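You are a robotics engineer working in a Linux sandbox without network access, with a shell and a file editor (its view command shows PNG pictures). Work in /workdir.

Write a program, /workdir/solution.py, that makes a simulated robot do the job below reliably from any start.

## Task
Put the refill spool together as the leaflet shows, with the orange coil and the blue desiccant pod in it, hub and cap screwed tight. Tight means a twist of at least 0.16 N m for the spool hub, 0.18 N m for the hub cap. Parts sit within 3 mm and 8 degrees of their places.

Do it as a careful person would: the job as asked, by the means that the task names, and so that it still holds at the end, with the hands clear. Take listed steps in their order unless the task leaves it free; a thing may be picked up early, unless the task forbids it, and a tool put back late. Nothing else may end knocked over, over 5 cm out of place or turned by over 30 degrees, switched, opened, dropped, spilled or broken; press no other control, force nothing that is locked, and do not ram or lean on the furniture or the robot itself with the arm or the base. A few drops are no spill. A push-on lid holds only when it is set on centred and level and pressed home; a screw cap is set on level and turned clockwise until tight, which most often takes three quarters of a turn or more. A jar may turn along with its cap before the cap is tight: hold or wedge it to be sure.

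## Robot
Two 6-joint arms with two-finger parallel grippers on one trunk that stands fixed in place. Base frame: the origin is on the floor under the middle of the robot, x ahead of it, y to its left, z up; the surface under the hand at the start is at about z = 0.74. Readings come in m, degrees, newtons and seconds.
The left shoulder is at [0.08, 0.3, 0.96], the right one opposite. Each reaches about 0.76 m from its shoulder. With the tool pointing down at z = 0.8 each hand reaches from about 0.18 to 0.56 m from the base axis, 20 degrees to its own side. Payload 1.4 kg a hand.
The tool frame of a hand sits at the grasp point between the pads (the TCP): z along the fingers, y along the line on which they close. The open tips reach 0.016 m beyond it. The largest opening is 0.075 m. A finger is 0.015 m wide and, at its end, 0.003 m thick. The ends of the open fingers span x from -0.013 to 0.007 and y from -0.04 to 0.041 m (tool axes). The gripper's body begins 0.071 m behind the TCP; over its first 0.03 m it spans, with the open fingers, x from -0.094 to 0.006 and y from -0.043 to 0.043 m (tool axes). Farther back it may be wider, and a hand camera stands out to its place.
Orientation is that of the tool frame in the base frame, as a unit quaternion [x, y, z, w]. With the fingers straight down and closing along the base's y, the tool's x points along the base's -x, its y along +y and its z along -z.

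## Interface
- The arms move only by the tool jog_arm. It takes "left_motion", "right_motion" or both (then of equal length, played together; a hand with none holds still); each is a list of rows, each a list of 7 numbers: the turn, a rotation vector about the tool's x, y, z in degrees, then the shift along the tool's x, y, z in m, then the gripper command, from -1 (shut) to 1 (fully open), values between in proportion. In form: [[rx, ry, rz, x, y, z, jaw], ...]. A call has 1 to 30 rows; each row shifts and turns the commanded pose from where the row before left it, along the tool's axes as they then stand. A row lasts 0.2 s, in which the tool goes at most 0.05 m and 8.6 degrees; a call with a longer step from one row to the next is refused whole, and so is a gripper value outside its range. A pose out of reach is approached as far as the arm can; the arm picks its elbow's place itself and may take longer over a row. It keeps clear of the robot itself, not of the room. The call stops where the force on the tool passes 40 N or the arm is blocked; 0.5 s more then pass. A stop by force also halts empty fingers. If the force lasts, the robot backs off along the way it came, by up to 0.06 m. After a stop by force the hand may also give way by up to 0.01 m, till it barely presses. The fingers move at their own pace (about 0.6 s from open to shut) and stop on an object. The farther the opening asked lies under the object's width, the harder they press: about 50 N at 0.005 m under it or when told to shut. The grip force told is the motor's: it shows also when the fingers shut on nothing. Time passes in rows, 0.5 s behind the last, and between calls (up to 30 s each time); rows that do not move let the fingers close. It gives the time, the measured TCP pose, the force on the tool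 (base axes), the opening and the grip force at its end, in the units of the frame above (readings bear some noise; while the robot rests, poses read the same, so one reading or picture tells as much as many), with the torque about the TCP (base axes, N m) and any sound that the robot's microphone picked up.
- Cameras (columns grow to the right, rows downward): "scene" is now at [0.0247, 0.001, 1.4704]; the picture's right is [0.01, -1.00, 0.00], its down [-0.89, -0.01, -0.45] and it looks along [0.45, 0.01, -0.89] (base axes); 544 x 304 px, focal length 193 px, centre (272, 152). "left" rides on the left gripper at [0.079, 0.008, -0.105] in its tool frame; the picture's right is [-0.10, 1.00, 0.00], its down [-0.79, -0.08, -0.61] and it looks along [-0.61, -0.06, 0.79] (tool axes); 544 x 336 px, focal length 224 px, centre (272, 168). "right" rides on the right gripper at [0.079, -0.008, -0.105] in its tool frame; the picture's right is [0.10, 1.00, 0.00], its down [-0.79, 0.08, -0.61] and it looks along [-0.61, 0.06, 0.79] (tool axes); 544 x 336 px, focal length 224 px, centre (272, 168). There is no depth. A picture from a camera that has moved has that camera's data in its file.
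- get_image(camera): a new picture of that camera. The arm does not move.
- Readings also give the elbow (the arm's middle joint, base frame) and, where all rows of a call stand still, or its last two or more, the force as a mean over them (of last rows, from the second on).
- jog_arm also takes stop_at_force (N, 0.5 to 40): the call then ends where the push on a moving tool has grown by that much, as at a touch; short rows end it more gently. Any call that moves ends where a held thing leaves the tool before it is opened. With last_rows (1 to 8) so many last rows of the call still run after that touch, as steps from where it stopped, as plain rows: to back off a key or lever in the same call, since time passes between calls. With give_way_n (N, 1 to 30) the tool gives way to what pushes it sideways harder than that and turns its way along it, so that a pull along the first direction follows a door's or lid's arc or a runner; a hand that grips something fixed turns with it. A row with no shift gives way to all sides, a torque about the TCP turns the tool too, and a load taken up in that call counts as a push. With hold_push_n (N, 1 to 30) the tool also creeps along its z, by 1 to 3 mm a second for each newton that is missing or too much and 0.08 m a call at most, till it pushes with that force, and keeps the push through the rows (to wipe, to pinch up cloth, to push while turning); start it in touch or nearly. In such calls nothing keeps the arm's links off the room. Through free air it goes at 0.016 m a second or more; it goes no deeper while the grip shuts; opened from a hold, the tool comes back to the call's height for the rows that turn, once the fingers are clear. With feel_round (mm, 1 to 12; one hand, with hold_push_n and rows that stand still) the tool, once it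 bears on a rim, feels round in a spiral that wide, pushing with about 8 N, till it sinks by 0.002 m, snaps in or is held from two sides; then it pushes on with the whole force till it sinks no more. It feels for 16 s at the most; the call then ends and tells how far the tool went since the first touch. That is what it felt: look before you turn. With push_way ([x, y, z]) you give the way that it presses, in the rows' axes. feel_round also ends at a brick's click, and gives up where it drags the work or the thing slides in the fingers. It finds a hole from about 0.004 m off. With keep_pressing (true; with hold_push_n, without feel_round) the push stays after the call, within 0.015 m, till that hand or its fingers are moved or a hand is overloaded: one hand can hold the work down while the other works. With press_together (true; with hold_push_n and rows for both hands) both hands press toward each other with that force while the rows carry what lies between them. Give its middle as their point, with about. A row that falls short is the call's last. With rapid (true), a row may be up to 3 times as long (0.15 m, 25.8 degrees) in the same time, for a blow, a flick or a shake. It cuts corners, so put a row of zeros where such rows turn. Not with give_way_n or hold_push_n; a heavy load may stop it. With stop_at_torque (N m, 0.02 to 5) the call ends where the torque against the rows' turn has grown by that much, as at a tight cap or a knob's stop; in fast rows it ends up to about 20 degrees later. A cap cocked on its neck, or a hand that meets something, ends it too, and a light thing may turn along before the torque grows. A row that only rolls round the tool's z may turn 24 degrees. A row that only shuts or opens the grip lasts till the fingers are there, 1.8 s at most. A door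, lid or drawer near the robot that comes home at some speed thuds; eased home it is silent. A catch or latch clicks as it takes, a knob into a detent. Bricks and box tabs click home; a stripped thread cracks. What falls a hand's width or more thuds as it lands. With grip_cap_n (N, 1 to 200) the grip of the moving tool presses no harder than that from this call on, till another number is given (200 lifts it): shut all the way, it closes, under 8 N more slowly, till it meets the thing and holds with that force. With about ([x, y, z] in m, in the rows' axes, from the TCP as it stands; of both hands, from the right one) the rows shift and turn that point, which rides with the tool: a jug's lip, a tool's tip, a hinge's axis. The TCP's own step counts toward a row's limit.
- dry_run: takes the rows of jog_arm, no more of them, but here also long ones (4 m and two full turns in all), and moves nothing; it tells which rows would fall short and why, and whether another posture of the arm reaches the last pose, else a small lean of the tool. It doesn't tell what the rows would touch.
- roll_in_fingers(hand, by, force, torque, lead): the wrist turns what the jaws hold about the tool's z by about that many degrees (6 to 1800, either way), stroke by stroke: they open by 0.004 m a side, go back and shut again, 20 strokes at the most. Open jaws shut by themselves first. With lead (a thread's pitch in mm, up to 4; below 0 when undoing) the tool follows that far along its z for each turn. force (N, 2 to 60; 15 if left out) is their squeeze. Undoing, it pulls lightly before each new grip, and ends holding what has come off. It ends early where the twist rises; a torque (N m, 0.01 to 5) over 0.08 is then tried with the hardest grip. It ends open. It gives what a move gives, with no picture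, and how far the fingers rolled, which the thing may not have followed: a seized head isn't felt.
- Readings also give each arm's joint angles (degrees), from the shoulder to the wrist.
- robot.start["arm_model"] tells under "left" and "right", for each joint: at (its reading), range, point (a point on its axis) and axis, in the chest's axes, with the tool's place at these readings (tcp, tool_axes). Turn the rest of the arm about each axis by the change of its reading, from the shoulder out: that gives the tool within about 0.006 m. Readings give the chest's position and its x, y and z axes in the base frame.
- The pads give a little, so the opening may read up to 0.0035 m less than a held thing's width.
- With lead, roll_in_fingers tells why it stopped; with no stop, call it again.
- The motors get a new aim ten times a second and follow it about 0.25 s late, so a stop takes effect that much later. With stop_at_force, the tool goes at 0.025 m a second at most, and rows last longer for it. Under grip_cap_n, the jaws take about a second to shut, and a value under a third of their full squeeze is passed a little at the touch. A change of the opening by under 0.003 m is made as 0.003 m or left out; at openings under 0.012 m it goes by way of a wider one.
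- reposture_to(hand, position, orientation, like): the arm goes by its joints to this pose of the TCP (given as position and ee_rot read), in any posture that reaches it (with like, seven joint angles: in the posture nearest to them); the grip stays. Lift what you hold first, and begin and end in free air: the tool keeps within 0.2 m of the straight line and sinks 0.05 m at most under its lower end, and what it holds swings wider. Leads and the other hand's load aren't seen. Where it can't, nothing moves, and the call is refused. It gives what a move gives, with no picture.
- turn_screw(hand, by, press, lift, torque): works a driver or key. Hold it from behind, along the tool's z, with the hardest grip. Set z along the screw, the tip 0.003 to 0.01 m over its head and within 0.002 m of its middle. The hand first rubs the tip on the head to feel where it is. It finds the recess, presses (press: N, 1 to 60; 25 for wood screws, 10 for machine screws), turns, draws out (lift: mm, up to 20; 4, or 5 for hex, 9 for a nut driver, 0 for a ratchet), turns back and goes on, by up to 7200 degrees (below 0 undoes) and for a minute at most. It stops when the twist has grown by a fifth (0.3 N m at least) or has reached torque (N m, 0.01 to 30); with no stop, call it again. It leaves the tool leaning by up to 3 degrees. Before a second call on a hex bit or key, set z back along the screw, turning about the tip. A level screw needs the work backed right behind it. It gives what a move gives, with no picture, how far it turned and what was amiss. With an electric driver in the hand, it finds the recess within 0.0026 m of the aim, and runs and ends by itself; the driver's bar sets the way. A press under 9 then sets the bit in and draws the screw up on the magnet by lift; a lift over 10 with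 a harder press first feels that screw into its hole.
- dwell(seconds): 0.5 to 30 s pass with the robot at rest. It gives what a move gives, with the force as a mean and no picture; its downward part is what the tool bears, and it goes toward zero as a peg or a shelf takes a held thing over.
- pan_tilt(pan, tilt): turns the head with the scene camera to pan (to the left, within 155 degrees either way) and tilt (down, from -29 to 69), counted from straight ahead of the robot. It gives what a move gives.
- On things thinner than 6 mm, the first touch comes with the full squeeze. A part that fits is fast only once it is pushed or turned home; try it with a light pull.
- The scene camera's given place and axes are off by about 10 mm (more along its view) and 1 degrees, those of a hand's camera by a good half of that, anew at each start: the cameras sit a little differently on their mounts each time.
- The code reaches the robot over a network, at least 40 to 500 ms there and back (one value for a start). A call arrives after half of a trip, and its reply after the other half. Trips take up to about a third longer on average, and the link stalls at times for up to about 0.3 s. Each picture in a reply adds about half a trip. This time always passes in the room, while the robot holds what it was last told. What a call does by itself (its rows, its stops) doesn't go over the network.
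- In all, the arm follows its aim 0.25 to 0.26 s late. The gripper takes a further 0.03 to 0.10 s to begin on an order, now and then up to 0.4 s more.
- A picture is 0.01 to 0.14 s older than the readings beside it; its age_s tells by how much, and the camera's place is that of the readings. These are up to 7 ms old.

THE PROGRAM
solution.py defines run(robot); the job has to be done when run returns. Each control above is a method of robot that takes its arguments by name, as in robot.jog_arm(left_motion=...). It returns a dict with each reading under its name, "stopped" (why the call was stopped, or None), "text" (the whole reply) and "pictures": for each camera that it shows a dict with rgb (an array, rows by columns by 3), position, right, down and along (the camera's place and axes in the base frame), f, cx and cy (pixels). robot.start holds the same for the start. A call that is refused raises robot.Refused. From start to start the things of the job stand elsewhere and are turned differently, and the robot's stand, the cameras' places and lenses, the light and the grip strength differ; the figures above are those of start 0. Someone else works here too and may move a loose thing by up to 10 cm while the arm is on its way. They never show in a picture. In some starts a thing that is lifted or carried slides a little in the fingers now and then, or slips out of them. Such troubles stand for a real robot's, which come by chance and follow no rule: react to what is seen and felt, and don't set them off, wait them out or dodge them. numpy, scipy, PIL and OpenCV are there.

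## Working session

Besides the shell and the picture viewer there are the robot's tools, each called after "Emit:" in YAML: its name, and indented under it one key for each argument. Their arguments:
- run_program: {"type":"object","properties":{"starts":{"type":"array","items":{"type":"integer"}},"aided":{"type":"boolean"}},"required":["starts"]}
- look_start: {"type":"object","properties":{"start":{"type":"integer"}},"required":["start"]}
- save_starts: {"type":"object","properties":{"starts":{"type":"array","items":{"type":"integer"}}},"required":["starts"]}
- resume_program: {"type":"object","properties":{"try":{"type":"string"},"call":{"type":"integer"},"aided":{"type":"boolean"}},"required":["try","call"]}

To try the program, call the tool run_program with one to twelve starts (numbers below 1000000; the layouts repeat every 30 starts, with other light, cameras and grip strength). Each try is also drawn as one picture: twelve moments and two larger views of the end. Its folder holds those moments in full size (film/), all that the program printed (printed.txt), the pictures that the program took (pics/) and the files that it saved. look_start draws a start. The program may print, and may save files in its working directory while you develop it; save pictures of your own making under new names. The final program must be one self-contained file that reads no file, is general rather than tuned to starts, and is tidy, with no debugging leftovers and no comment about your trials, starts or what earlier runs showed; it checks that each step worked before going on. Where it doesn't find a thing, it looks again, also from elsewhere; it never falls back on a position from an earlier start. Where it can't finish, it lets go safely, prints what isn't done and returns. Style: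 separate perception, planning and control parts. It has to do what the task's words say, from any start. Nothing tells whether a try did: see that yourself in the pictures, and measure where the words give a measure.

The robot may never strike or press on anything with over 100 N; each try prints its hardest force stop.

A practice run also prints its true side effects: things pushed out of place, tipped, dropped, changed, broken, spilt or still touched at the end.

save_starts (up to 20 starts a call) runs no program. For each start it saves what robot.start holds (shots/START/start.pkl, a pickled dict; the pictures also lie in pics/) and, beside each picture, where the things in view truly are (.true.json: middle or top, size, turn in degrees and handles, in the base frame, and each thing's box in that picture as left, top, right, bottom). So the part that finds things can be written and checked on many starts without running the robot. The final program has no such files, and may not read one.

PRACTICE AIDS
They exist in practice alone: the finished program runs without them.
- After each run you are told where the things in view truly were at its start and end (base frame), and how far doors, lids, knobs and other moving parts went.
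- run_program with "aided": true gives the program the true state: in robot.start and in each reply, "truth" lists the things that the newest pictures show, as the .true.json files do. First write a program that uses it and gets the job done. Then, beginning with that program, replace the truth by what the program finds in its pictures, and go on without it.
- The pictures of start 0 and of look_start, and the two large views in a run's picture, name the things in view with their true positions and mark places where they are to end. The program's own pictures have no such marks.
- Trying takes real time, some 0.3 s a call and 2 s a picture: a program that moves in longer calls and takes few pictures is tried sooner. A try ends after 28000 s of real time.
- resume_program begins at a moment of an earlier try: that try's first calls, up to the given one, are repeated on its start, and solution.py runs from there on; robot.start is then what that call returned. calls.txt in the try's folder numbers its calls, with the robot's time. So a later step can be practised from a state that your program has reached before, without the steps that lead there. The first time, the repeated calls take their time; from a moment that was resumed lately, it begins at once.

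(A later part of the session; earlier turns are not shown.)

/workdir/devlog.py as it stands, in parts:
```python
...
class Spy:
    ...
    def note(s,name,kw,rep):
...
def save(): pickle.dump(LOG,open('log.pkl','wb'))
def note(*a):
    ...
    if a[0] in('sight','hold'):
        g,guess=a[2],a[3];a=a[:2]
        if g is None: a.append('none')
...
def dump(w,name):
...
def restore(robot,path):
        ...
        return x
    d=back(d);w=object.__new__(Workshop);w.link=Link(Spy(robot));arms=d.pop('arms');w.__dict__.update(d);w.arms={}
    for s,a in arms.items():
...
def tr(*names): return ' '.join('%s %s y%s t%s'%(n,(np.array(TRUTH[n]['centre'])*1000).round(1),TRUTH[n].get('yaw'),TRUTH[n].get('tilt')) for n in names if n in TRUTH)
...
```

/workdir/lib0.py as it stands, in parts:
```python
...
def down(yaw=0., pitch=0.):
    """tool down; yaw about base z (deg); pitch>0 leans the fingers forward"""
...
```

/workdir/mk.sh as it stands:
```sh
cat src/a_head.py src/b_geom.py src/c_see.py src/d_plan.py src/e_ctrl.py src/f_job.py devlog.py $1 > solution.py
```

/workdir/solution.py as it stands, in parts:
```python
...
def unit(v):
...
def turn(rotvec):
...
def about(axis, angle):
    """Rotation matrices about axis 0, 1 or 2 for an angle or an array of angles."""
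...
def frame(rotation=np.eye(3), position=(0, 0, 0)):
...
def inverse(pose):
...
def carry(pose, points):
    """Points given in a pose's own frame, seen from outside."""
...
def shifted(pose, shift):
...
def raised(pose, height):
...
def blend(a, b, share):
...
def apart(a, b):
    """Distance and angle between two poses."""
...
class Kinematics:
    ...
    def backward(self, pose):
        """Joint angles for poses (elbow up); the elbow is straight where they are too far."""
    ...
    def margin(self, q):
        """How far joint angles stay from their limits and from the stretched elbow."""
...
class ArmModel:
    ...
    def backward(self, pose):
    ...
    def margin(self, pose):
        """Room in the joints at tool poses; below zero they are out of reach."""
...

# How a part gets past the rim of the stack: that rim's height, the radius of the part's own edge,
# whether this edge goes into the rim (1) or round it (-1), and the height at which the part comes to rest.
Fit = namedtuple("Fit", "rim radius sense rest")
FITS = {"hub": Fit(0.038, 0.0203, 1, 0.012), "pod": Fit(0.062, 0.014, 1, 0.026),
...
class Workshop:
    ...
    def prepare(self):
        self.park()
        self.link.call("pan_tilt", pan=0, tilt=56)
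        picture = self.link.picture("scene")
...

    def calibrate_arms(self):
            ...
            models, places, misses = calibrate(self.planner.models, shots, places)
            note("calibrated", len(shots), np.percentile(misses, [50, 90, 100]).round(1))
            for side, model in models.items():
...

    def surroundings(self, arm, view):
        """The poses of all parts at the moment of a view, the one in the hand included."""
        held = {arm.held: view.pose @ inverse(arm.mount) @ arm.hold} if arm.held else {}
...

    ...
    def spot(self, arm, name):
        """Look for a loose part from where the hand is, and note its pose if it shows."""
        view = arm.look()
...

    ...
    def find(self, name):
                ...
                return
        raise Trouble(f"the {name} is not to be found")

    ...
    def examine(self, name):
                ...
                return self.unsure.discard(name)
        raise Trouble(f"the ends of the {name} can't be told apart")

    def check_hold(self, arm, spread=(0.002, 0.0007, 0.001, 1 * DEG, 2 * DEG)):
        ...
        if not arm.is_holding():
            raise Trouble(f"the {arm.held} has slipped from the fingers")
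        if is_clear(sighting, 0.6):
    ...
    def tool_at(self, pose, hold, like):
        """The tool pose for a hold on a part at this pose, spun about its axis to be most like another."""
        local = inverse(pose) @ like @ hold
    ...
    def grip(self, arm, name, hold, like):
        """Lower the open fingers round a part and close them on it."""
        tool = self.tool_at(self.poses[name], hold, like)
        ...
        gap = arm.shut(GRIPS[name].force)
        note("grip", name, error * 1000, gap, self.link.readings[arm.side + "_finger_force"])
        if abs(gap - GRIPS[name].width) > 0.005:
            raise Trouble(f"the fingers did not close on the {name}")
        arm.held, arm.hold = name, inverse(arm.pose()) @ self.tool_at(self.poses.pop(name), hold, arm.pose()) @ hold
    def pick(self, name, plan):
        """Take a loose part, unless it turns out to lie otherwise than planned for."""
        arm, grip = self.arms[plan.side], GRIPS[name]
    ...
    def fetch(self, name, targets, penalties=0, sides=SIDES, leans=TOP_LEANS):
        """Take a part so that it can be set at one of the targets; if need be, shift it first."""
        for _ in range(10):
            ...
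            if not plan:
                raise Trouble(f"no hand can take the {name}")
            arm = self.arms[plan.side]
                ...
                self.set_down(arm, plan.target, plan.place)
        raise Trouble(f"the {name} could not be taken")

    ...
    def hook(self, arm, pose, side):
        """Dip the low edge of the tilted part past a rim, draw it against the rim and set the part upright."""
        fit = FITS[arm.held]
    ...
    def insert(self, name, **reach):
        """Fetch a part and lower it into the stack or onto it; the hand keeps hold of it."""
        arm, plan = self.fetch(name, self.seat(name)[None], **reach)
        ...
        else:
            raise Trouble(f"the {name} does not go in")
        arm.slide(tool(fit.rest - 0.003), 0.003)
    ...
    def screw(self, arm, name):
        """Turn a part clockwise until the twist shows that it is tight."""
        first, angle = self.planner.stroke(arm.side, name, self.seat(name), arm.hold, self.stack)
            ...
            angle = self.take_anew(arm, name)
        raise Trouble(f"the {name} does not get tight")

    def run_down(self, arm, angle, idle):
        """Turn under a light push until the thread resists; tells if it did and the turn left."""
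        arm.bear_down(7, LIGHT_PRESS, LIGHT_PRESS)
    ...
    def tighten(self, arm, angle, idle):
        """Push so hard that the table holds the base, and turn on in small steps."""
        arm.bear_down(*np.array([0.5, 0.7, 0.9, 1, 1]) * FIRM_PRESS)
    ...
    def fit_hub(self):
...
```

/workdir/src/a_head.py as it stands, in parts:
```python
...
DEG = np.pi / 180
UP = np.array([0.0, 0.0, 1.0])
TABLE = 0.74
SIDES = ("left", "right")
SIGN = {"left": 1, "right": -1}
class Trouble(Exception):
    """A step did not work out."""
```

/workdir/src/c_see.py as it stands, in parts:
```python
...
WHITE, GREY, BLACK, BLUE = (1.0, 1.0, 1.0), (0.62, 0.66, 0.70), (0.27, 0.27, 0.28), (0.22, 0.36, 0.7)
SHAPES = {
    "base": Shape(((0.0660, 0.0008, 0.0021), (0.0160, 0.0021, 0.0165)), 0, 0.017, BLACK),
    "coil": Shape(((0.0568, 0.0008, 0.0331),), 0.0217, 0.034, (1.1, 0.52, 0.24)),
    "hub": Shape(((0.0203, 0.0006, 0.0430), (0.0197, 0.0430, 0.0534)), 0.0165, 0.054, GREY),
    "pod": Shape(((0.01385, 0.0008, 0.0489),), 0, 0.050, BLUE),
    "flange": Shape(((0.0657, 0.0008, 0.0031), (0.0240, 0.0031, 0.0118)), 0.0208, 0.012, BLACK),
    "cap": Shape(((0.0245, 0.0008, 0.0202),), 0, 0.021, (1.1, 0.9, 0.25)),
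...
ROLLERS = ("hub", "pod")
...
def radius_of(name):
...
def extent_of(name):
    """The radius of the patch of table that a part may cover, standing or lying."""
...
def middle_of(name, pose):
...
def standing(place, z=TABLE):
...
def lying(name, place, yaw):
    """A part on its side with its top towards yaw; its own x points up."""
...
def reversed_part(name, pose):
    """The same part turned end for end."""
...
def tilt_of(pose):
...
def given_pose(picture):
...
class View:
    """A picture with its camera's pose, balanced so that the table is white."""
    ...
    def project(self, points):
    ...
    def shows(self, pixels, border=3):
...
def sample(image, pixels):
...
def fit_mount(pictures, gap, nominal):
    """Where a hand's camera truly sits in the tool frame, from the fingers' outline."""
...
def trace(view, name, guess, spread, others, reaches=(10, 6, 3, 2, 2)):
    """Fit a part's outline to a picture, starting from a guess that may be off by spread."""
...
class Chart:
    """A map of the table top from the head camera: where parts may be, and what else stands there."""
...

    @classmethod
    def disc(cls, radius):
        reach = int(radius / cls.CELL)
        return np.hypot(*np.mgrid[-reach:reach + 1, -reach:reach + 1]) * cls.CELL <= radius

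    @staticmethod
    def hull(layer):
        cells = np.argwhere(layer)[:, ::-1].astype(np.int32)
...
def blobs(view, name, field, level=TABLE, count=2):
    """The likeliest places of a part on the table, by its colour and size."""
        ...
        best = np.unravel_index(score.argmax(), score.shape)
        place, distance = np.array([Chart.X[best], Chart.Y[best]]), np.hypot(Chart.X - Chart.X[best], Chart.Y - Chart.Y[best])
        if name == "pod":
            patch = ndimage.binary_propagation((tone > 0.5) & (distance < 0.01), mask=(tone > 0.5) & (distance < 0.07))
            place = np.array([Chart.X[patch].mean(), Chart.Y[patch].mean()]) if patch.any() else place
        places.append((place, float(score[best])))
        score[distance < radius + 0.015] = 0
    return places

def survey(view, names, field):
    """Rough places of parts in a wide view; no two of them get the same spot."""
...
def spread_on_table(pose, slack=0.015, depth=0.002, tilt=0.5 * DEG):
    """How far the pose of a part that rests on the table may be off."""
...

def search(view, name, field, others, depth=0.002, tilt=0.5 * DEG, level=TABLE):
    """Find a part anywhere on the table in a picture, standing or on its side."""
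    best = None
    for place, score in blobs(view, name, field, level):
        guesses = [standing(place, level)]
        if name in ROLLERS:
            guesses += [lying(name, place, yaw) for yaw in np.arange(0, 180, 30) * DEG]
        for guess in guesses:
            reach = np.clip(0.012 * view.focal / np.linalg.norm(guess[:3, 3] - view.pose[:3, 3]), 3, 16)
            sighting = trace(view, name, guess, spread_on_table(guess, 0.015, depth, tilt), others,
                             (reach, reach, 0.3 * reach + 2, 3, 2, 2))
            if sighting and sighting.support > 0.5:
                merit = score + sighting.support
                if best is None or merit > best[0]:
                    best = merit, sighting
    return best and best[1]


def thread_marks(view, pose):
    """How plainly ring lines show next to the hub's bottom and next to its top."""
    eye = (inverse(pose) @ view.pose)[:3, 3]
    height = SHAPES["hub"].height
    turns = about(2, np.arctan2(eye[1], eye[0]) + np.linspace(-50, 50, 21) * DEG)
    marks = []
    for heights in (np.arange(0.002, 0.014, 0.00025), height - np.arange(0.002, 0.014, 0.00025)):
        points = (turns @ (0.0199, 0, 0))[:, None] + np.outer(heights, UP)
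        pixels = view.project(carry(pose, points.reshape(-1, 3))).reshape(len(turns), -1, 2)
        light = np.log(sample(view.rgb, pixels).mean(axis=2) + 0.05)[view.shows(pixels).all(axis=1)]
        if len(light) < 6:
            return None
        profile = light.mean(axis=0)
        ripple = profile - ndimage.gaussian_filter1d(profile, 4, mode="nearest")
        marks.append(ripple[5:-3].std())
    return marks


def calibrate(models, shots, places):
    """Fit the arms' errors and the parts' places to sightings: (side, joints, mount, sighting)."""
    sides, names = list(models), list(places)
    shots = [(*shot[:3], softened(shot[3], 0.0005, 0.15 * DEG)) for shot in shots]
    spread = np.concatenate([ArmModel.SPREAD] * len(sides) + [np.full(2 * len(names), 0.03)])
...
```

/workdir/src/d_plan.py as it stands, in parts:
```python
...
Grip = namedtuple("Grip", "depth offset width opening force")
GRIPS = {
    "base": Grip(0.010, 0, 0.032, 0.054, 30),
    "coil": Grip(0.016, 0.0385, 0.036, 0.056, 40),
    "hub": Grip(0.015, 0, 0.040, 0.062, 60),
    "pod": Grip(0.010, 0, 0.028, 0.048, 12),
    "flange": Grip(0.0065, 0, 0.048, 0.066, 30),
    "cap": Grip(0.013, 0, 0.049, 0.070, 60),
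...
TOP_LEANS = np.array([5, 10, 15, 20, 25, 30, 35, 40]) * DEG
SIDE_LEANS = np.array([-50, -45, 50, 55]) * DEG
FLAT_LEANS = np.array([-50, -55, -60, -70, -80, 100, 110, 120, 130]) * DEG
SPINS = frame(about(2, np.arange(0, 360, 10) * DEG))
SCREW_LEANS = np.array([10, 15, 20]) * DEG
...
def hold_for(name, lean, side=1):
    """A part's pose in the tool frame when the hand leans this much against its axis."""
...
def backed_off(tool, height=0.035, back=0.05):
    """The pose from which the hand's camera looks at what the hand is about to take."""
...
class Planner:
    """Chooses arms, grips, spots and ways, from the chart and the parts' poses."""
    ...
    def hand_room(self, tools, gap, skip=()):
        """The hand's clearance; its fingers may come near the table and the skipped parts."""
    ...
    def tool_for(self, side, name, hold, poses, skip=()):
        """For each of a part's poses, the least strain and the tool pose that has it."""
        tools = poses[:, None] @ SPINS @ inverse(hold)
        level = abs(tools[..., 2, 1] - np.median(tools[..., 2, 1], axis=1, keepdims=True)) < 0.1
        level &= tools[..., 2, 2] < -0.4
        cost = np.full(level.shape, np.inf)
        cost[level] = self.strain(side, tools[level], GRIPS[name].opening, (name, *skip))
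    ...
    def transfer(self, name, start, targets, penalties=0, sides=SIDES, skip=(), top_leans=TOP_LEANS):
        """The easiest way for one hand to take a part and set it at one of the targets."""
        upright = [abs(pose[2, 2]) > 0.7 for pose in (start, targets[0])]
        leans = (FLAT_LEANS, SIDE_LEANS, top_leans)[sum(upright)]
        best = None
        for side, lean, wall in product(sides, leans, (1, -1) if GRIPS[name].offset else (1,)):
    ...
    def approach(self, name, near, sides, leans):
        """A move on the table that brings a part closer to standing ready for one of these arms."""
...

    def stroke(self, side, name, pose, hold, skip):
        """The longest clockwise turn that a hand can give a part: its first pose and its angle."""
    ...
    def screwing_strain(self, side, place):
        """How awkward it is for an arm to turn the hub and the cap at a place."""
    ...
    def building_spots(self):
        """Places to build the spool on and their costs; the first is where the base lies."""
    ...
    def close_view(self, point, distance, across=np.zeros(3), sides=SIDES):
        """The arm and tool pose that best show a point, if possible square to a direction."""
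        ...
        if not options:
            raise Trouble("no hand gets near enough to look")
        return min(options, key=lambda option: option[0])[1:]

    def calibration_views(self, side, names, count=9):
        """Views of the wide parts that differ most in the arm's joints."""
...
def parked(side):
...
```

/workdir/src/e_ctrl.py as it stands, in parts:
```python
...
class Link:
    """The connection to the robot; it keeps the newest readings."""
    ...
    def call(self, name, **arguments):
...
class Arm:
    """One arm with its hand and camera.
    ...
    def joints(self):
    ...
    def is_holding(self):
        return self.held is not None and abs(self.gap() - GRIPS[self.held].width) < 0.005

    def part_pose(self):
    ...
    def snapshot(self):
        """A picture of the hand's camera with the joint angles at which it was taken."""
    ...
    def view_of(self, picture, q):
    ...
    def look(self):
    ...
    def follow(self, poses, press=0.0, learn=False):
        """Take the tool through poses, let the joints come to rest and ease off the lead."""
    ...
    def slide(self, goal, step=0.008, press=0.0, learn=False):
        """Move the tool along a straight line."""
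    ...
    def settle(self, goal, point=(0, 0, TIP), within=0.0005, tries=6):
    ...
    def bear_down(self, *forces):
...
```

View /workdir/tmp/m.png

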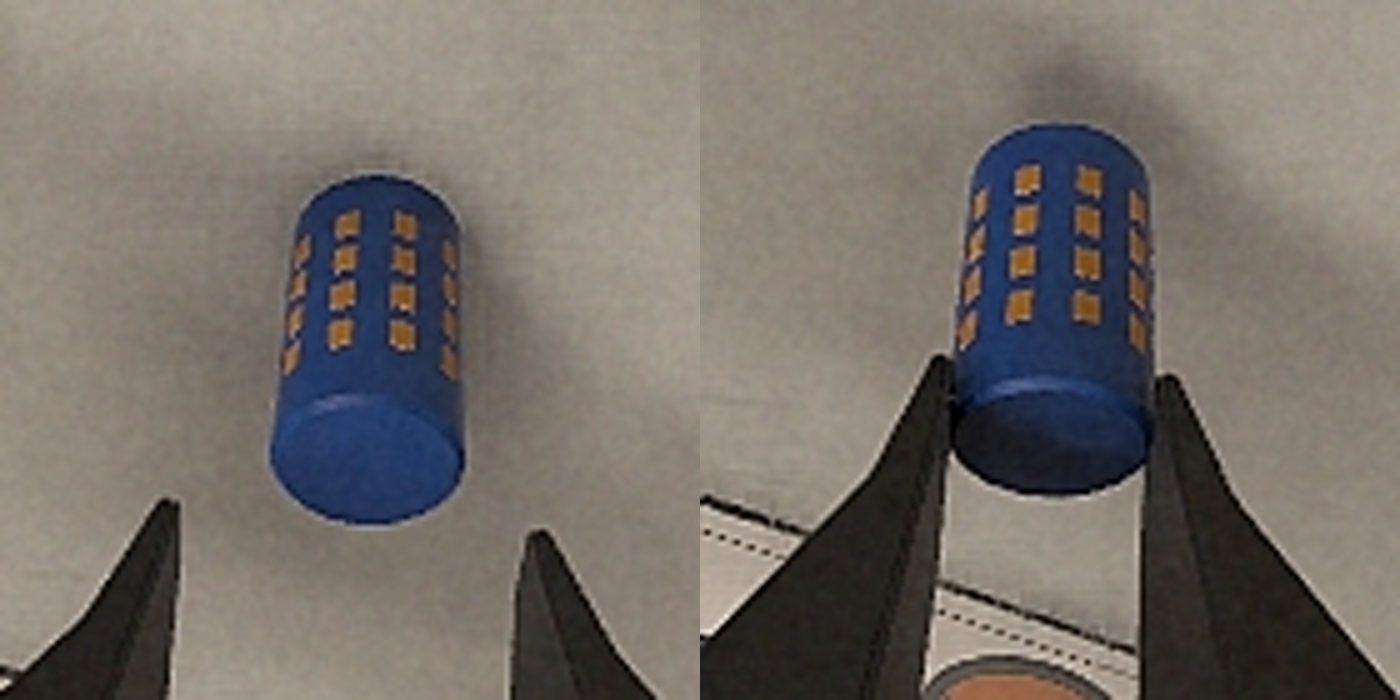

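```bash
cd /workdir && python3 - <<'E'
s=open('src/c_see.py').read()
s=s.replace("(0.0240, 0.0031, 0.0118)","(0.0255, 0.0031, 0.0118)")
a=s.index('def search(');b=s.index('def calibrate(')
s=s[:a]+'''def search(view, name, field, others, depth=0.002, tilt=0.5 * DEG, level=TABLE):
    """Find a part anywhere on a level in a picture, standing, tipped or on its side."""
    best = None
    for place, score in blobs(view, name, field, level):
        guesses = [standing(place, level)]
        if name in ROLLERS:
            guesses += [raised(lying(name, place, yaw), level - TABLE) for yaw in np.arange(0, 180, 30) * DEG]
        if tilt > 5 * DEG:
            guesses += [guesses[0] @ frame(about(2, yaw) @ about(0, 2 * tilt)) for yaw in np.arange(0, 360, 60) * DEG]
        for guess in guesses:
            reach = np.clip(0.012 * view.focal / np.linalg.norm(guess[:3, 3] - view.pose[:3, 3]), 3, 16)
            sighting = trace(view, name, guess, spread_on_table(guess, 0.015, depth, tilt), others,
                             (reach, reach, 0.3 * reach + 2, 3, 2, 2))
            if sighting and sighting.support > 0.5:
                merit = score + sighting.support
                if best is None or merit > best[0]:
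                    best = merit, sighting
    return best and best[1]


def is_clear(sighting, support=0.7, count=25):
    return sighting is not None and sighting.support >= support and sighting.count >= count


def lowest_point(name, pose):
    return middle_of(name, pose)[2] - (SHAPES[name].height / 2 * abs(pose[2, 2]) + radius_of(name) * np.sin(tilt_of(pose)))


def is_propped(name, pose):
    """Whether a part rests on something else than the bare table."""
    return abs(np.sin(2 * tilt_of(pose))) > 0.1 or lowest_point(name, pose) > TABLE + 0.006


def search_all(view, name, field, others):
    """Find a loose part on the table, or else propped up on other parts."""
    flat = search(view, name, field, others)
    if is_clear(flat, 0.85):
        return flat
    crowded = np.any([Chart.around(middle_of(other, pose), extent_of(name) + extent_of(other))
                      for other, pose in others.items() if other != name], axis=0)
    propped = [search(view, name, field & crowded, others, 0.012, 10 * DEG, TABLE + height) for height in (0.012, 0.04)]
    propped = [sighting for sighting in propped if is_clear(sighting, 0.1 + flat.support if flat else 0.7)
               and -0.006 < lowest_point(name, sighting.pose) - TABLE < 0.075]
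    return max(propped, key=lambda sighting: sighting.support, default=flat)


def flank_profile(view, image, name, pose, heights):
    """The mean of a picture along the rings of a part's flank at these heights."""
    eye = (inverse(pose) @ view.pose)[:3, 3]
    turns = about(2, np.arctan2(eye[1], eye[0]) + np.linspace(-50, 50, 21) * DEG)
    points = (turns @ (0.98 * radius_of(name), 0, 0))[:, None] + np.outer(heights, UP)
    pixels = view.project(carry(pose, points.reshape(-1, 3))).reshape(len(turns), -1, 2)
    shown = view.shows(pixels).all(axis=1)
    return sample(image, pixels)[shown].mean(axis=0) if shown.sum() > 5 else None


def top_mark(view, name, pose):
    """How plainly the top of a pose looks like the part's top, or None if it is out of view.

    The hub's neck has thread lines, and the pod's windows keep farther from its top.
    """
    if name == "pod":
        profile = flank_profile(view, view.blueness, name, pose, SHAPES[name].height - np.arange(0.008, 0.012, 0.0005))
        return None if profile is None else np.exp(20 * profile.mean())
    light = np.log(view.rgb.mean(axis=2) + 0.05)
    profile = flank_profile(view, light, name, pose, SHAPES[name].height - np.arange(0.002, 0.014, 0.00025))
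    return None if profile is None else (profile - ndimage.gaussian_filter1d(profile, 4, mode="nearest"))[5:-3].std()


'''+s[b:]
s=s.replace('''    @staticmethod
    def hull(layer):''','''    @classmethod
    def around(cls, place, radius):
        return np.hypot(cls.X - place[0], cls.Y - place[1]) < radius

    @staticmethod
    def hull(layer):''')
s=s.replace('''        place, distance = np.array([Chart.X[best], Chart.Y[best]]), np.hypot(Chart.X - Chart.X[best], Chart.Y - Chart.Y[best])
        if name == "pod":
            patch = ndimage.binary_propagation((tone > 0.5) & (distance < 0.01), mask=(tone > 0.5) & (distance < 0.07))
            place = np.array([Chart.X[patch].mean(), Chart.Y[patch].mean()]) if patch.any() else place
        places.append((place, float(score[best])))
        score[distance < radius + 0.015] = 0
''','''        place, value = np.array([Chart.X[best], Chart.Y[best]]), float(score[best])
        score[Chart.around(place, radius + 0.015)] = 0
        if name == "pod":
            seed, near = ((tone > 0.5) & Chart.around(place, distance) for distance in (0.01, 0.07))
            patch = ndimage.binary_propagation(seed, mask=near)
            place = np.array([Chart.X[patch].mean(), Chart.Y[patch].mean()]) if patch.any() else place
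        places.append((place, value))
''')
open('src/c_see.py','w').write(s)

s=open('src/d_plan.py').read()
s=s.replace('"flange": Grip(0.0065, 0, 0.048, 0.066, 30)','"flange": Grip(0.0065, 0, 0.051, 0.069, 30)')
s=s.replace('"pod": Grip(0.010,','"pod": Grip(0.009,')
s=s.replace('''        level = abs(tools[..., 2, 1] - np.median(tools[..., 2, 1], axis=1, keepdims=True)) < 0.1
        level &= tools[..., 2, 2] < -0.4
''','''        level = (abs(tools[..., 2, 1]) < 0.1) | (abs(poses[:, None, 2, 2]) > 0.7)
        level &= tools[..., 2, 2] < -0.4
''')
s=s.replace('''        upright = [abs(pose[2, 2]) > 0.7 for pose in (start, targets[0])]
        leans = (FLAT_LEANS, SIDE_LEANS, top_leans)[sum(upright)]
''','''        upright = [pose[2, 2] > 0.7 for pose in (start, targets[0])]
        leans = (FLAT_LEANS, SIDE_LEANS, top_leans)[sum(upright)]
''')
s=s.replace("FLAT_LEANS = np.array([-50, -55, -60, -70, -80, 100, 110, 120, 130]) * DEG","FLAT_LEANS = np.array([-50, -55, -60, -70, -80, 100, 110, 120, 130, -130]) * DEG")
s=s.replace('''    def stroke(self, side, name, pose, hold, skip):''','''    def resting_place(self, side, name, hold, near):
        """The easiest pose on the table for a held part, and the tool pose for it."""
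        places, spare = self.spots(name, 0.012)
        costs = 2 * np.maximum(0, 1 - spare / 0.04) + 5 * np.linalg.norm(places - near, axis=1)
        targets = [(cost, standing(place)) for cost, place in zip(costs, places)]
        if name in ROLLERS:
            targets += [(costs[i] + 3, lying(name, places[i], yaw))
                        for i in np.argsort(costs)[:20] for yaw in np.arange(0, 360, 30) * DEG]
        if targets:
            strains, tools = self.tool_for(side, name, hold, np.array([target for _, target in targets]))
            best = (strains + [cost for cost, _ in targets]).argmin()
            if np.isfinite(strains[best]):
                return targets[best][1], tools[best]
        raise Trouble(f"there is no place to put the {name} down")

    def stroke(self, side, name, pose, hold, skip):''')
open('src/d_plan.py','w').write(s)

s=open('src/e_ctrl.py').read()
s=s.replace("return self.held is not None and abs(self.gap() - GRIPS[self.held].width) < 0.005","return self.held is not None and self.gap() > 0.7 * GRIPS[self.held].width")
open('src/e_ctrl.py','w').write(s)
E
cat > src/f_job.py <<'E'
# ======================================================================================
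# The job
# ======================================================================================

WIDE = ("base", "coil", "flange")
SCREWED = ("hub", "cap")
WEIGHTS = {"base": 0.4, "coil": 2.0, "hub": 0.3, "pod": 0.2, "flange": 0.4, "cap": 0.1}
SEATS = {"base": 0.0, "coil": 0.0037, "hub": 0.008, "pod": 0.017, "flange": 0.038, "cap": 0.050}

# How a part gets past a rim of the stack: that rim's height, the radius of the part's own edge,
# whether this edge goes into the rim (1) or round it (-1), and how low the hand takes the part.
Fit = namedtuple("Fit", "rim radius sense rest")
FITS = {"hub": Fit(0.038, 0.0203, 1, 0.012), "pod": Fit(0.062, 0.014, 1, 0.025),
        "flange": Fit(0.062, 0.0208, -1, 0.038), "cap": Fit(0.062, 0.0205, -1, 0.054)}
HOOK_TILT = 15 * DEG
LIGHT_PRESS, FIRM_PRESS = 13.0, 27.0


def spun_like(pose, hold, like):
    """The tool pose for a hold on a part at this pose, spun about its axis to be most like another."""
    local = inverse(pose) @ like @ hold
    spin = np.arctan2(local[1, 0] - local[0, 1], local[0, 0] + local[1, 1])
    return pose @ frame(about(2, spin)) @ inverse(hold)


class Workshop:
    """The robot at its table: it gets about, and keeps track of where the parts are."""

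    def __init__(self, robot):
        self.link = Link(robot)
        self.arms = {side: Arm(self.link, side) for side in SIDES}
        self.poses, self.chart, self.head_error = {}, None, np.zeros(3)
        self.stack, self.unsure = [], {"hub"}

    @property
    def planner(self):
        return Planner({side: arm.model for side, arm in self.arms.items()}, self.chart, self.poses)

    # ---- getting about

    def go(self, arm, goal):
        self.park(side for side in SIDES if side != arm.side)
        self.travel(arm, goal)

    def travel(self, arm, goal):
        held = (arm.held, arm.hold) if arm.held else None
        way = self.planner.way(arm.side, arm.pose(), goal, arm.gap(), held)
        arm.follow(way[:-1] + [blend(way[-2], goal, 0.6), goal])

    def park(self, sides=SIDES):
        for side in sides:
            arm = self.arms[side]
            if apart(arm.pose(), parked(side))[0] > 0.05:
                if self.chart:
                    self.travel(arm, parked(side))
                else:
                    arm.slide(parked(side), 0.03)

    def view_from(self, point, distance, across=np.zeros(3), sides=SIDES):
        """Take an empty hand to where its camera shows a point well."""
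        side, tool = self.planner.close_view(point, distance, across, sides)
        self.arms[side].opening = Arm.FULL_GAP
        self.go(self.arms[side], tool)
        return self.arms[side]

    # ---- the first look round

    def head_view(self, picture):
        return View(picture, shifted(given_pose(picture), self.head_error))

    def prepare(self):
        """Map the table and calibrate the arms and their cameras on the wide parts."""
        self.park()
        places = {}
        for pan, tilt in ((0, 56), (0, 50), (10, 60), (-10, 60)):
            self.link.call("pan_tilt", pan=pan, tilt=tilt)
            picture = self.link.picture("scene")
            places.update(survey(self.head_view(picture), SHAPES, (Chart.X < 0.85) & (abs(Chart.Y) < 0.58)))
            if len(places) == len(SHAPES):
                break
        if sum(name in places for name in WIDE) < 2:
            raise Trouble("the parts are not on the table")
        self.poses.update({name: standing(place) for name, place in places.items()})
        self.chart = Chart(self.head_view(picture), self.poses)
        spots = self.calibrate_arms()
        error = np.median([spots[name] - places[name] for name in spots], axis=0)
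        self.head_error[:2] += error
        self.poses.update({name: standing(spots.get(name, place + error)) for name, place in places.items()})
        self.chart = Chart(self.head_view(picture), self.poses)

    def calibrate_arms(self):
        names = [name for name in WIDE if name in self.poses]
        pictures = []
        for side, arm in self.arms.items():
            own = []
            for tool in self.planner.calibration_views(side, names):
                self.go(arm, tool)
                own.append(arm.snapshot())
            arm.mount = fit_mount([picture for picture, _ in own], arm.gap(), arm.given_mount)
            pictures += [(arm, *shot) for shot in own]
        places = {name: self.poses[name][:2, 3] for name in names}
        for rough in (True, False):
            shots = []
            for (arm, picture, q), name in product(pictures, names):
                view = arm.view_of(picture, q)
                others = {**self.poses, **{other: standing(place) for other, place in places.items()}}
                if rough:
                    sighting = search(view, name, Chart.around(places[name], 0.085), {}, 0.025, 4 * DEG)
                else:
                    spread = spread_on_table(others[name], 0.003, 0.003, DEG)
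                    sighting = trace(view, name, others[name], spread, others, (5, 3, 2, 2))
                if is_clear(sighting, count=60):
                    shots.append((arm.side, q, arm.mount, sighting))
            models, places, misses = calibrate(self.planner.models, shots, places)
            note("calibrated", [sum(s[0] == side for s in shots) for side in SIDES], np.percentile(misses, [50, 90, 100]).round(1))
            for side, model in models.items():
                self.arms[side].model = model
        return places

    def take_stock(self):
        """Follow up with the head camera on loose parts that are no longer where they were."""
        self.park()
        view, field = self.head_view(self.link.picture("scene")), self.chart.field
        if self.stack:
            field = field & ~Chart.around(self.poses["base"][:2, 3], 0.05)
        loose = [name for name in SHAPES if name not in self.stack]
        for name, place in survey(view, loose, field).items():
            if name not in self.poses or all(np.linalg.norm(spot - middle_of(name, self.poses[name])[:2]) > 0.03
                                             for spot, _ in blobs(view, name, field)):
                note("stock", name, place, tr(name))
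                self.poses[name] = standing(place)
                self.unsure |= {name} & set(ROLLERS)

    # ---- loose parts

    def surroundings(self, arm, view):
        """The poses of all parts at the moment of a view, the one in the hand included."""
        held = {arm.held: view.pose @ inverse(arm.mount) @ arm.hold} if arm.held else {}
        return {**self.poses, **held}

    def sight(self, arm, view, name, support=0.7):
        """See a part about where it is thought to be."""
        guess = self.poses[name]
        loose = (0.004, 3 * DEG) if name not in self.stack and is_propped(name, guess) else (0.0015, 0.3 * DEG)
        sighting = trace(view, name, guess, spread_on_table(guess, 0.004, *loose), self.surroundings(arm, view))
        note("sight", name, sighting, guess)
        return sighting if is_clear(sighting, support) else None

    def spot(self, arm, name):
        """Look for a loose part from where the hand is, and note its pose if it shows."""
        view = arm.look()
        sighting = name in self.poses and name not in self.unsure and self.sight(arm, view, name)
        if not sighting:
            field = self.chart.field
            if self.stack and SHAPES[name].colour == BLACK:
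                field = field & ~Chart.around(self.poses["base"][:2, 3], 0.03 * (len(self.stack) == 1))
            sighting = search_all(view, name, field, self.surroundings(arm, view))
            note("sight", name, sighting, self.poses.get(name, np.eye(4)))
            if not is_clear(sighting):
                return None
            if name == "hub" or (name == "pod" and tilt_of(sighting.pose) > 45 * DEG):
                self.unsure.add(name)
        self.poses[name] = sighting.pose
        return view

    def find(self, name):
        """Find a loose part: where it was, where the head camera sees it, or anywhere on the table."""
        def shows_at(point, distance):
            try:
                return self.spot(self.view_from(point, distance), name)
            except OutOfReach:
                return None

        if name in self.poses and shows_at(middle_of(name, self.poses[name]), 0.2):
            return
        self.take_stock()
        points = [middle_of(other, self.poses[other]) for other in (name, "base") if other in self.poses]
        points += [np.array([x, y, TABLE]) for y in (0, 0.2, 0.4, -0.2, -0.4) for x in (0.35, 0.55)]
        if not any(shows_at(point, 0.16) for point in points):
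            raise Trouble(f"the {name} is not to be found")

    def locate(self, arm, name):
        """Look at a loose part anew and tell whether it still lies about as it did."""
        was = self.poses[name]
        if not self.spot(arm, name):
            self.find(name)
            return False
        shift = np.linalg.norm(middle_of(name, self.poses[name]) - middle_of(name, was))
        return shift < 0.008 and was[:3, 2] @ self.poses[name][:3, 2] > np.cos(12 * DEG) and name not in self.unsure

    def examine(self, name):
        """Make out how the hub or the pod lies and which of its ends is which."""
        self.find(name)
        for distance in (0.09, 0.075, 0.11):
            pose = self.poses[name]
            if name == "pod" and tilt_of(pose) < 45 * DEG:
                return self.unsure.discard(name)
            view = self.spot(self.view_from(middle_of(name, pose), distance, pose[:3, 2]), name)
            ways = [self.poses[name], reversed_part(name, self.poses[name])]
            marks = [view and top_mark(view, name, way) for way in ways]
            note("marks", marks)
            if all(marks) and max(marks) > (2.5 if name == "hub" else 1) * min(marks):
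                self.poses[name] = ways[np.argmax(marks)]
                return self.unsure.discard(name)
        raise Trouble(f"the ends of the {name} can't be told apart")

    def check_hold(self, arm):
        """Measure how the part sits in the fingers; it may have slid."""
        view = arm.look()
        if not arm.is_holding():
            raise Trouble(f"the {arm.held} has slipped from the fingers")
        others = self.surroundings(arm, view)
        near, far = (trace(view, arm.held, others[arm.held], scale * np.array([0.002, 0.0007, 0.001, DEG, 2 * DEG]),
                           others, reaches) for scale, reaches in ((1, (10, 6, 3, 2, 2)), (4, (16, 10, 6, 3, 2, 2))))
        sighting = far if is_clear(far, 0.05 + near.support if near else 0.6) else near
        note("hold", arm.held, sighting, others[arm.held], "FAR" * (sighting is far))
        if is_clear(sighting, 0.6):
            arm.hold = arm.mount @ inverse(view.pose) @ sighting.pose
        return view

    # ---- the stack

    def seat(self, name):
        """Where a part belongs: on the axis of those that are fixed or fit closely."""
        parts = [other for other in self.stack if other != "pod" and (other != "coil" or "hub" in self.stack)]
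        return standing(np.mean([self.poses[other][:2, 3] for other in parts], axis=0), TABLE + SEATS[name])

    def stack_top(self):
        return max(SEATS[name] + SHAPES[name].height for name in self.stack)

    def see_stack(self, arm, view):
        """Note where the stack stands if it is about where it was; tells if it is."""
        sightings = [self.sight(arm, view, name) for name in self.stack if name not in (arm.held, "pod")]
        shifts = {s.name: (s.pose - self.poses[s.name])[:3, 3] * [1, 1, 0] for s in sightings if s}
        if not set(shifts) & set(WIDE):
            return False
        for name in set(self.stack) - {arm.held}:
            self.poses[name] = shifted(self.poses[name], shifts.get(name, np.mean(list(shifts.values()), axis=0)))
        return True

    def seek_stack(self, arm, view):
        """Note where the stack stands, even if it has been moved; tells if it shows."""
        if self.see_stack(arm, view):
            return True
        top = [name for name in self.stack if name in WIDE][-1]
        others = {name: pose for name, pose in self.surroundings(arm, view).items() if name not in self.stack}
        field = self.chart.field & Chart.around(self.poses[top][:2, 3], 0.14)
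        sighting = search(view, top, field, others, level=TABLE + SEATS[top])
        note("sight", top, sighting, self.poses[top], "SOUGHT")
        if not is_clear(sighting, 0.6, 50):
            return False
        shift = (sighting.pose - self.poses[top])[:3, 3] * [1, 1, 0]
        self.poses.update({name: shifted(self.poses[name], shift) for name in self.stack if name in self.poses})
        return self.see_stack(arm, view)

    def find_stack(self):
        """Look at the stack with an empty hand, from several sides if need be."""
        for distance, across in ((0.16, np.zeros(3)), (0.24, np.zeros(3)), (0.18, UP)):
            arm = self.view_from(self.poses["base"][:3, 3] + 0.03 * UP, distance, across)
            view = arm.look()
            if self.seek_stack(arm, view):
                return arm, view
        raise Trouble("the spool is not to be found")

    def offset_from_seat(self, arm, view, name):
        """How far a part shows from its seat: sideways, in height and in tilt; None if it does not show."""
        seat = self.seat(name)
        others = {other: pose for other, pose in self.surroundings(arm, view).items() if other != name}
        sighting = trace(view, name, seat, (0.003, 0.003, 0.004, 3 * DEG, 3 * DEG), others)
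        note("sight", name, sighting, seat, "SEAT")
        if not is_clear(sighting, 0.6, 20):
            return None
        top = carry(sighting.pose, SHAPES[name].height * UP[None])[0] - carry(seat, SHAPES[name].height * UP[None])[0]
        return np.hypot(*top[:2]), top[2], tilt_of(sighting.pose)


class Handling(Workshop):
    """Taking parts and putting them down."""

    def grip(self, arm, name, hold, like):
        """Lower the open fingers round a part and close them on it."""
        tool = spun_like(self.poses[name], hold, like)
        arm.slide(tool, 0.005)
        error = arm.settle(tool, within=0.001, tries=4)
        gap = arm.shut(GRIPS[name].force)
        note("grip", name, error * 1000, gap, self.link.readings[arm.side + "_finger_force"])
        if abs(gap - GRIPS[name].width) > 0.005:
            raise Trouble(f"the fingers did not close on the {name}")
        arm.held, arm.hold = name, inverse(arm.pose()) @ spun_like(self.poses.pop(name), hold, arm.pose()) @ hold

    def pick(self, name, plan):
        """Take a loose part, unless it turns out to lie otherwise than planned for."""
        arm, grip = self.arms[plan.side], GRIPS[name]
        arm.opening = arm.FULL_GAP
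        self.go(arm, backed_off(plan.pick))
        if not self.locate(arm, name):
            return False
        above = grip.depth + 0.012 if self.poses[name][2, 2] > 0.7 else 0.04
        arm.opening = grip.opening
        arm.slide(raised(spun_like(self.poses[name], plan.hold, plan.pick), above), learn=True)
        if not self.locate(arm, name):
            return False
        self.grip(arm, name, plan.hold, plan.pick)
        arm.weight = WEIGHTS[name]
        arm.slide(raised(arm.pose(), 0.03))
        self.check_hold(arm)
        return True

    def release(self, arm, rise=0.05):
        name, arm.weight = arm.held, 0.0
        arm.bear_down(*(8, 0) * (name in SCREWED and name in self.stack), 0)
        self.poses[name], arm.held = arm.part_pose(), None
        arm.set_opening(GRIPS[name].opening)
        if rise:
            arm.slide(raised(arm.pose(), rise))

    def set_down(self, arm, target, like, within=0.002):
        """Lower the held part onto what is right below it, and let go."""
        name, tool = arm.held, spun_like(target, arm.hold, like)
        arm.slide(raised(tool, 0.004), 0.005)
        error = arm.settle(raised(tool, 0.003), arm.hold[:3, 3], within, int(0.005 / within))
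        arm.slide(raised(tool, -0.002), 0.003)
        note("down", name, error * 1000, (arm.part_pose() - target)[:3, 3] * 1000)
        self.release(arm)
        self.poses[name] = target

    def put_on_table(self, arm, target, like):
        self.go(arm, raised(spun_like(target, arm.hold, like), 0.03))
        self.check_hold(arm)
        self.set_down(arm, target, like)

    def fetch(self, name, targets, penalties=0, sides=SIDES, leans=TOP_LEANS):
        """Take a part so that it can be set at one of the targets; if need be, shift it first."""
        for _ in range(12):
            if name not in self.poses:
                self.find(name)
            if name in self.unsure:
                self.examine(name)
            pose = self.poses[name]
            direct = tilt_of(pose) < 45 * DEG and self.planner.transfer(name, pose, targets, penalties, sides, self.stack, leans)
            plan = direct or self.planner.approach(name, targets[0][:2, 3], sides, leans)
            if not plan:
                raise Trouble(f"no hand can take the {name}")
            arm = self.arms[plan.side]
            note("plan", name, plan.side, bool(direct), plan.cost, (arm.model.backward(plan.pick) / DEG).round(), (arm.model.backward(plan.place) / DEG).round())
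            if self.pick(name, plan):
                if direct:
                    return arm, plan
                self.put_on_table(arm, plan.target, plan.place)
        raise Trouble(f"the {name} could not be taken")

    def free_hands(self):
        """Put down what the hands hold and lift them clear."""
        for arm in self.arms.values():
            name = arm.held
            if name in self.stack:
                self.release(arm)
            elif arm.is_holding():
                arm.slide(raised(arm.pose(), 0.05))
                self.put_on_table(arm, *self.planner.resting_place(arm.side, name, arm.hold, arm.pose()[:2, 3]))
            elif name or arm.pose()[2, 3] < TABLE + 0.12:
                if name:
                    self.poses[name], arm.held, arm.weight = standing(arm.part_pose()[:2, 3]), None, 0.0
                    self.unsure |= {name} & set(ROLLERS)
                elif arm.opening == 0:
                    arm.set_opening(min(arm.gap() + 0.02, arm.FULL_GAP))
                arm.slide(raised(arm.pose(), 0.05))


class Assembly(Handling):
    """The steps of the leaflet."""

    def __init__(self, robot):
        super().__init__(robot)
        self.done, self.idle_twists = [], {side: [] for side in SIDES}

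    # ---- putting parts together

    def lay_base(self):
        """Leave the base where it lies if the arms can work there, else move it."""
        if "base" not in self.poses:
            self.find("base")
        targets, costs = self.planner.building_spots()
        note("spots", costs[0], costs.min(), targets[costs.argmin()][:2, 3])
        if costs[0] > costs.min() + 1 or is_propped("base", self.poses["base"]):
            arm, plan = self.fetch("base", targets, 2 * costs)
            self.put_on_table(arm, plan.target, plan.place)
            self.locate(arm, "base")
        self.stack.append("base")

    def hover(self, arm, like, height):
        """Bring the held part over the stack, and measure both from there."""
        for _ in range(3):
            place = self.poses["base"][:2, 3]
            above = spun_like(standing(place, TABLE + height), arm.hold, like)
            if arm.held == "flange":
                self.go(arm, self.planner.beside(arm.side, above))
            else:
                self.go(arm, above)
            if not self.seek_stack(arm, self.check_hold(arm)):
                break
            if np.linalg.norm(self.poses["base"][:2, 3] - place) < 0.008:
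                if arm.held == "flange":
                    self.go(arm, above)
                    self.check_hold(arm)
                return
        raise Trouble("the spool is not where it was")

    def lay_coil(self):
        arm, plan = self.fetch("coil", self.seat("coil")[None])
        self.hover(arm, plan.place, 0.04)
        self.set_down(arm, self.seat("coil"), plan.place, 0.0007)
        return arm

    def hook(self, arm, pose, side):
        """Dip the low edge of the tilted part past a rim, draw it against the rim and set the part upright."""
        fit = FITS[arm.held]
        across = side * unit((pose @ inverse(arm.hold))[:3, 1] * [1, 1, 0])
        edge, dip = pose[:3, 3] + fit.radius * across, 0.6 * fit.radius * np.sin(HOOK_TILT)

        def tool(tilt, drawn, depth):
            place = edge + fit.sense * drawn * across - depth * UP
            return frame(turn(np.cross(UP, across) * tilt * HOOK_TILT), place) @ shifted(pose, -edge) @ inverse(arm.hold)

        point = carry(inverse(tool(0, 0, 0)), edge[None])[0]
        arm.slide(tool(1, -0.006, -0.007), 0.004)
        e1 = arm.settle(tool(1, -0.006, -0.002), point, 0.001)
        arm.slide(tool(1, -0.006, dip), 0.002)
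        e2 = arm.settle(tool(1, -0.006, dip), point, 0.0015, 2)
        arm.slide(tool(1, 0.005, dip), 0.0015)
        arm.follow([tool(1 - share, 0.005 - 0.002 * share, dip + 0.005 * share) for share in np.linspace(0, 1, 20)])
        arm.slide(tool(0, 0, 0.012), 0.002)
        note("hook", arm.held, side, e1 * 1000, e2 * 1000, "depth", (pose - arm.part_pose())[:3, 3] * 1000)
        return pose[2, 3] - arm.part_pose()[2, 3] > 0.0045

    def insert(self, name):
        """Fetch a part and lower it into the stack or onto it; the hand keeps hold of it."""
        reach = {"sides": self.screwing_sides(), "leans": SCREW_LEANS} if name in SCREWED else {}
        arm, plan = self.fetch(name, self.seat(name)[None], **reach)
        fit, height = FITS[name], self.stack_top() + 0.018
        for side in (1, -1, 1, -1):
            self.hover(arm, plan.place, height)
            rim = standing((self.poses["coil"] if name == "hub" else self.seat(name))[:2, 3], TABLE + fit.rim)
            if self.hook(arm, spun_like(rim, arm.hold, plan.place) @ arm.hold, side):
                rest = raised(self.seat(name), fit.rest - 0.003 - SEATS[name])
                arm.slide(spun_like(rest, arm.hold, plan.place), 0.003)
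                note("in", name, (arm.part_pose()[2, 3] - TABLE) * 1000)
                arm.weight = 0.0
                return arm
            arm.slide(raised(arm.pose(), TABLE + height - arm.part_pose()[2, 3]), 0.004)
        raise Trouble(f"the {name} does not go in")

    # ---- screwing

    def screwing_sides(self):
        strains = {side: self.planner.screwing_strain(side, self.poses["base"][:2, 3]) for side in SIDES}
        return [side for side in sorted(SIDES, key=strains.get) if strains[side] <= max(4, min(strains.values()))]

    def take_anew(self, arm, name):
        """Grip a screwed part with the hand swung back as far as it goes; tells the turn now possible."""
        hold, swinging = hold_for(name, SCREW_LEANS[1]), arm.held is not None
        if swinging:
            self.release(arm, 0)
        self.poses[name] = raised(self.seat(name), 0.002)
        first, angle = self.planner.stroke(arm.side, name, self.poses[name], hold, self.stack)
        if swinging:
            back = arm.model.backward(first)[5] - arm.joints()[5]
            now = spun_like(self.poses[name], hold, arm.pose()) @ hold
            arm.follow(now @ frame(about(2, np.linspace(0, back, 25)[1:])) @ inverse(hold))
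        else:
            arm.opening = GRIPS[name].opening
            self.go(arm, raised(first, 0.035))
        if not self.see_stack(arm, arm.look()):
            raise Trouble("the spool is not where it was")
        self.poses[name] = raised(self.seat(name), 0.002)
        self.grip(arm, name, hold, first)
        return angle

    def screw(self, name):
        """Turn a part clockwise until the twist shows that it is tight."""
        arm = next((arm for arm in self.arms.values() if arm.held == name), None)
        if arm:
            first, angle = self.planner.stroke(arm.side, name, self.seat(name), arm.hold, self.stack)
            angle += arm.joints()[5] - arm.model.backward(first)[5]
        else:
            arm = self.arms[self.screwing_sides()[0]]
            angle = self.take_anew(arm, name)
        idle, snug = self.idle_twists[arm.side], False
        for _ in range(10):
            if not snug:
                snug, angle = self.run_down(arm, angle, idle)
            if snug and angle > 45 * DEG:
                if self.tighten(arm, angle, np.median(idle)):
                    return arm
                snug = False
            angle = self.take_anew(arm, name)
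        raise Trouble(f"the {name} does not get tight")

    def run_down(self, arm, angle, idle):
        """Turn under a light push until the thread resists; tells if it did and the turn left."""
        arm.bear_down(7, LIGHT_PRESS, LIGHT_PRESS)
        path = arm.orbit(arm.part_pose()[:3, 3], -np.arange(5 * DEG, angle + 0.01, 5 * DEG))
        for done in range(0, len(path), 5):
            arm.follow(path[done:done + 5], LIGHT_PRESS)
            twist = arm.twist(LIGHT_PRESS)
            note("run", round(arm.joints()[5] / DEG), twist, (arm.part_pose()[2, 3] - TABLE) * 1000, tr(arm.held, "base"))
            if len(idle) > 2 and twist > np.median(idle) + 0.09:
                return True, angle - (done + 5) * 5 * DEG
            idle.append(twist)
        return False, 0.0

    def tighten(self, arm, angle, idle):
        """Push so hard that the table holds the base, and turn on in small steps."""
        arm.bear_down(*np.array([0.5, 0.7, 0.9, 1, 1]) * FIRM_PRESS)
        twists = []
        for pose in arm.orbit(arm.part_pose()[:3, 3], -np.arange(4 * DEG, min(angle, 70 * DEG), 4 * DEG)):
            arm.follow([pose], FIRM_PRESS)
            twists.append(arm.twist(FIRM_PRESS) - idle)
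            note("tight", twists[-1], tr(arm.held, "base"))
            if twists[-1] > 0.4 or sum(twist > 0.24 for twist in twists) >= 3:
                return True
        return False

    # ---- the steps and their checks

    def sits_well(self, arm, view, name, higher=0.0):
        """Whether a part shows in its seat, or no more than so much higher."""
        offset = self.offset_from_seat(arm, view, name)
        limit = {"coil": 0.002, "pod": 0.005}.get(name, 0.0035)
        return offset and offset[0] < limit and -0.004 < offset[1] < 0.004 + higher and offset[2] < 5 * DEG

    def add(self, name):
        """Do the leaflet's step for a part, and check it."""
        if name == "base":
            return self.lay_base()
        arm = None
        if name not in self.stack:
            self.take_stock()
            arm = self.lay_coil() if name == "coil" else self.insert(name)
            self.stack.append(name)
        if name in SCREWED:
            arm = self.screw(name)
        if arm and arm.held:
            self.release(arm)
        self.poses[name] = self.seat(name)
        view = arm and arm.look()
        if not (view and self.see_stack(arm, view) and self.sits_well(arm, view, name)):
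            if not self.sits_well(*self.find_stack(), name):
                raise Trouble(f"the {name} does not sit in its place")

    def recover(self, name):
        """After a mishap, empty the hands and find out where the stack and the part have got to."""
        self.free_hands()
        if name in self.stack:
            self.stack.remove(name)
        if self.stack:
            lost = self.poses.pop(name, None)
            if self.sits_well(*self.find_stack(), name, 0.006 * (name in SCREWED)):
                self.stack.append(name)
                self.poses[name] = self.seat(name)
                return self.unsure.discard(name)
            self.poses.update({} if lost is None else {name: lost})
        self.find(name)

    def attempt(self, name, tries=6):
        for tried in range(1, tries + 1):
            try:
                if tried > 1:
                    self.recover(name)
                self.add(name)
                return self.done.append(name)
            except Trouble as trouble:
                note("TROUBLE", trouble, tr(name))
                if tried == tries:
                    raise
E
python3 - <<'E'
s=open('/workdir/src/d_plan.py').read()
s=s.replace('''            raise Trouble("no hand gets near enough to look")''','''            raise OutOfReach("no hand gets near enough to look")''')
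s=s.replace('''    def calibration_views(''','''    def beside(self, side, tool):
        """A pose next to a tool pose, from which the camera sees past a wide part in the hand."""
        tools = shifted(tool, np.outer((0.12, -0.12), tool[:3, 1]) + 0.01 * UP)
        merits = np.minimum(self.models[side].margin(tools), 5 * DEG) + np.minimum(self.hand_room(tools, 0.13), 0.03)
        return tools[(merits + 0.01 * SIGN[side] * tools[:, 1, 3]).argmax()]

    def calibration_views(''')
open('/workdir/src/d_plan.py','w').write(s)
s=open('/workdir/src/a_head.py').read()
s=s.replace('''    """A step did not work out."""
''','''    """A step did not work out."""


class OutOfReach(Trouble):
    """No arm gets to a place."""
''')
open('/workdir/src/a_head.py','w').write(s)
s=open('/workdir/devlog.py').read()
s=s.replace("g,guess=a[2],a[3];a=a[:2]","g,guess=a[2],a[3];a=a[:2]+a[4:]").replace("object.__new__(Workshop)","object.__new__(Assembly)")
s=s.replace("d=back(d);w=","d=back(d);d.setdefault('done',list(d['stack']));w=")
open('/workdir/devlog.py','w').write(s)
E
cat > exp11.py <<'E'
def run(robot):
    w=restore(robot,'/workdir/runs/022_start1/fit_hub.pkl')
    try:
        for name in ('pod','flange','cap'):
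            w.attempt(name,3);dump(w,name);note(tr(*SHAPES))
        w.park()
    except Exception: note(traceback.format_exc())
    finally: save()
E
sh mk.sh exp11.py; python3 -m pyflakes solution.py 2>&1 | head
```

```text
python3.13: No module named pyflakes
```

Emit:
resume_program:
  try: "022_start1"
  call: 324
  aided: true

```text
start 1: the program ran to its end; ended at 998 s after 145 calls; force stops 0; side effects: none; picture: runs/028_start1/film.png
truly, at the start (base frame, m): spool base middle [0.336, 0.128, 0.748], turned 176.0 degrees; filament coil middle [0.497, 0.165, 0.757], turned -78.0 degrees; desiccant pod middle [0.41, -0.136, 0.765], turned -91.0 degrees; top flange middle [0.436, -0.269, 0.746], turned -23.0 degrees; spool hub middle [0.335, 0.283, 0.76], turned -92.0 degrees; hub cap middle [0.311, -0.12, 0.75], turned 58.0 degrees
truly, at the end (base frame, m): spool base middle [0.331, 0.129, 0.748], turned 173.0 degrees; filament coil middle [0.332, 0.129, 0.761], turned -92.0 degrees; desiccant pod middle [0.331, 0.129, 0.782], turned -65.0 degrees; top flange middle [0.436, -0.269, 0.746], turned -23.0 degrees; spool hub middle [0.331, 0.129, 0.775], turned 35.0 degrees; hub cap middle [0.311, -0.12, 0.75], turned 58.0 degrees
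```

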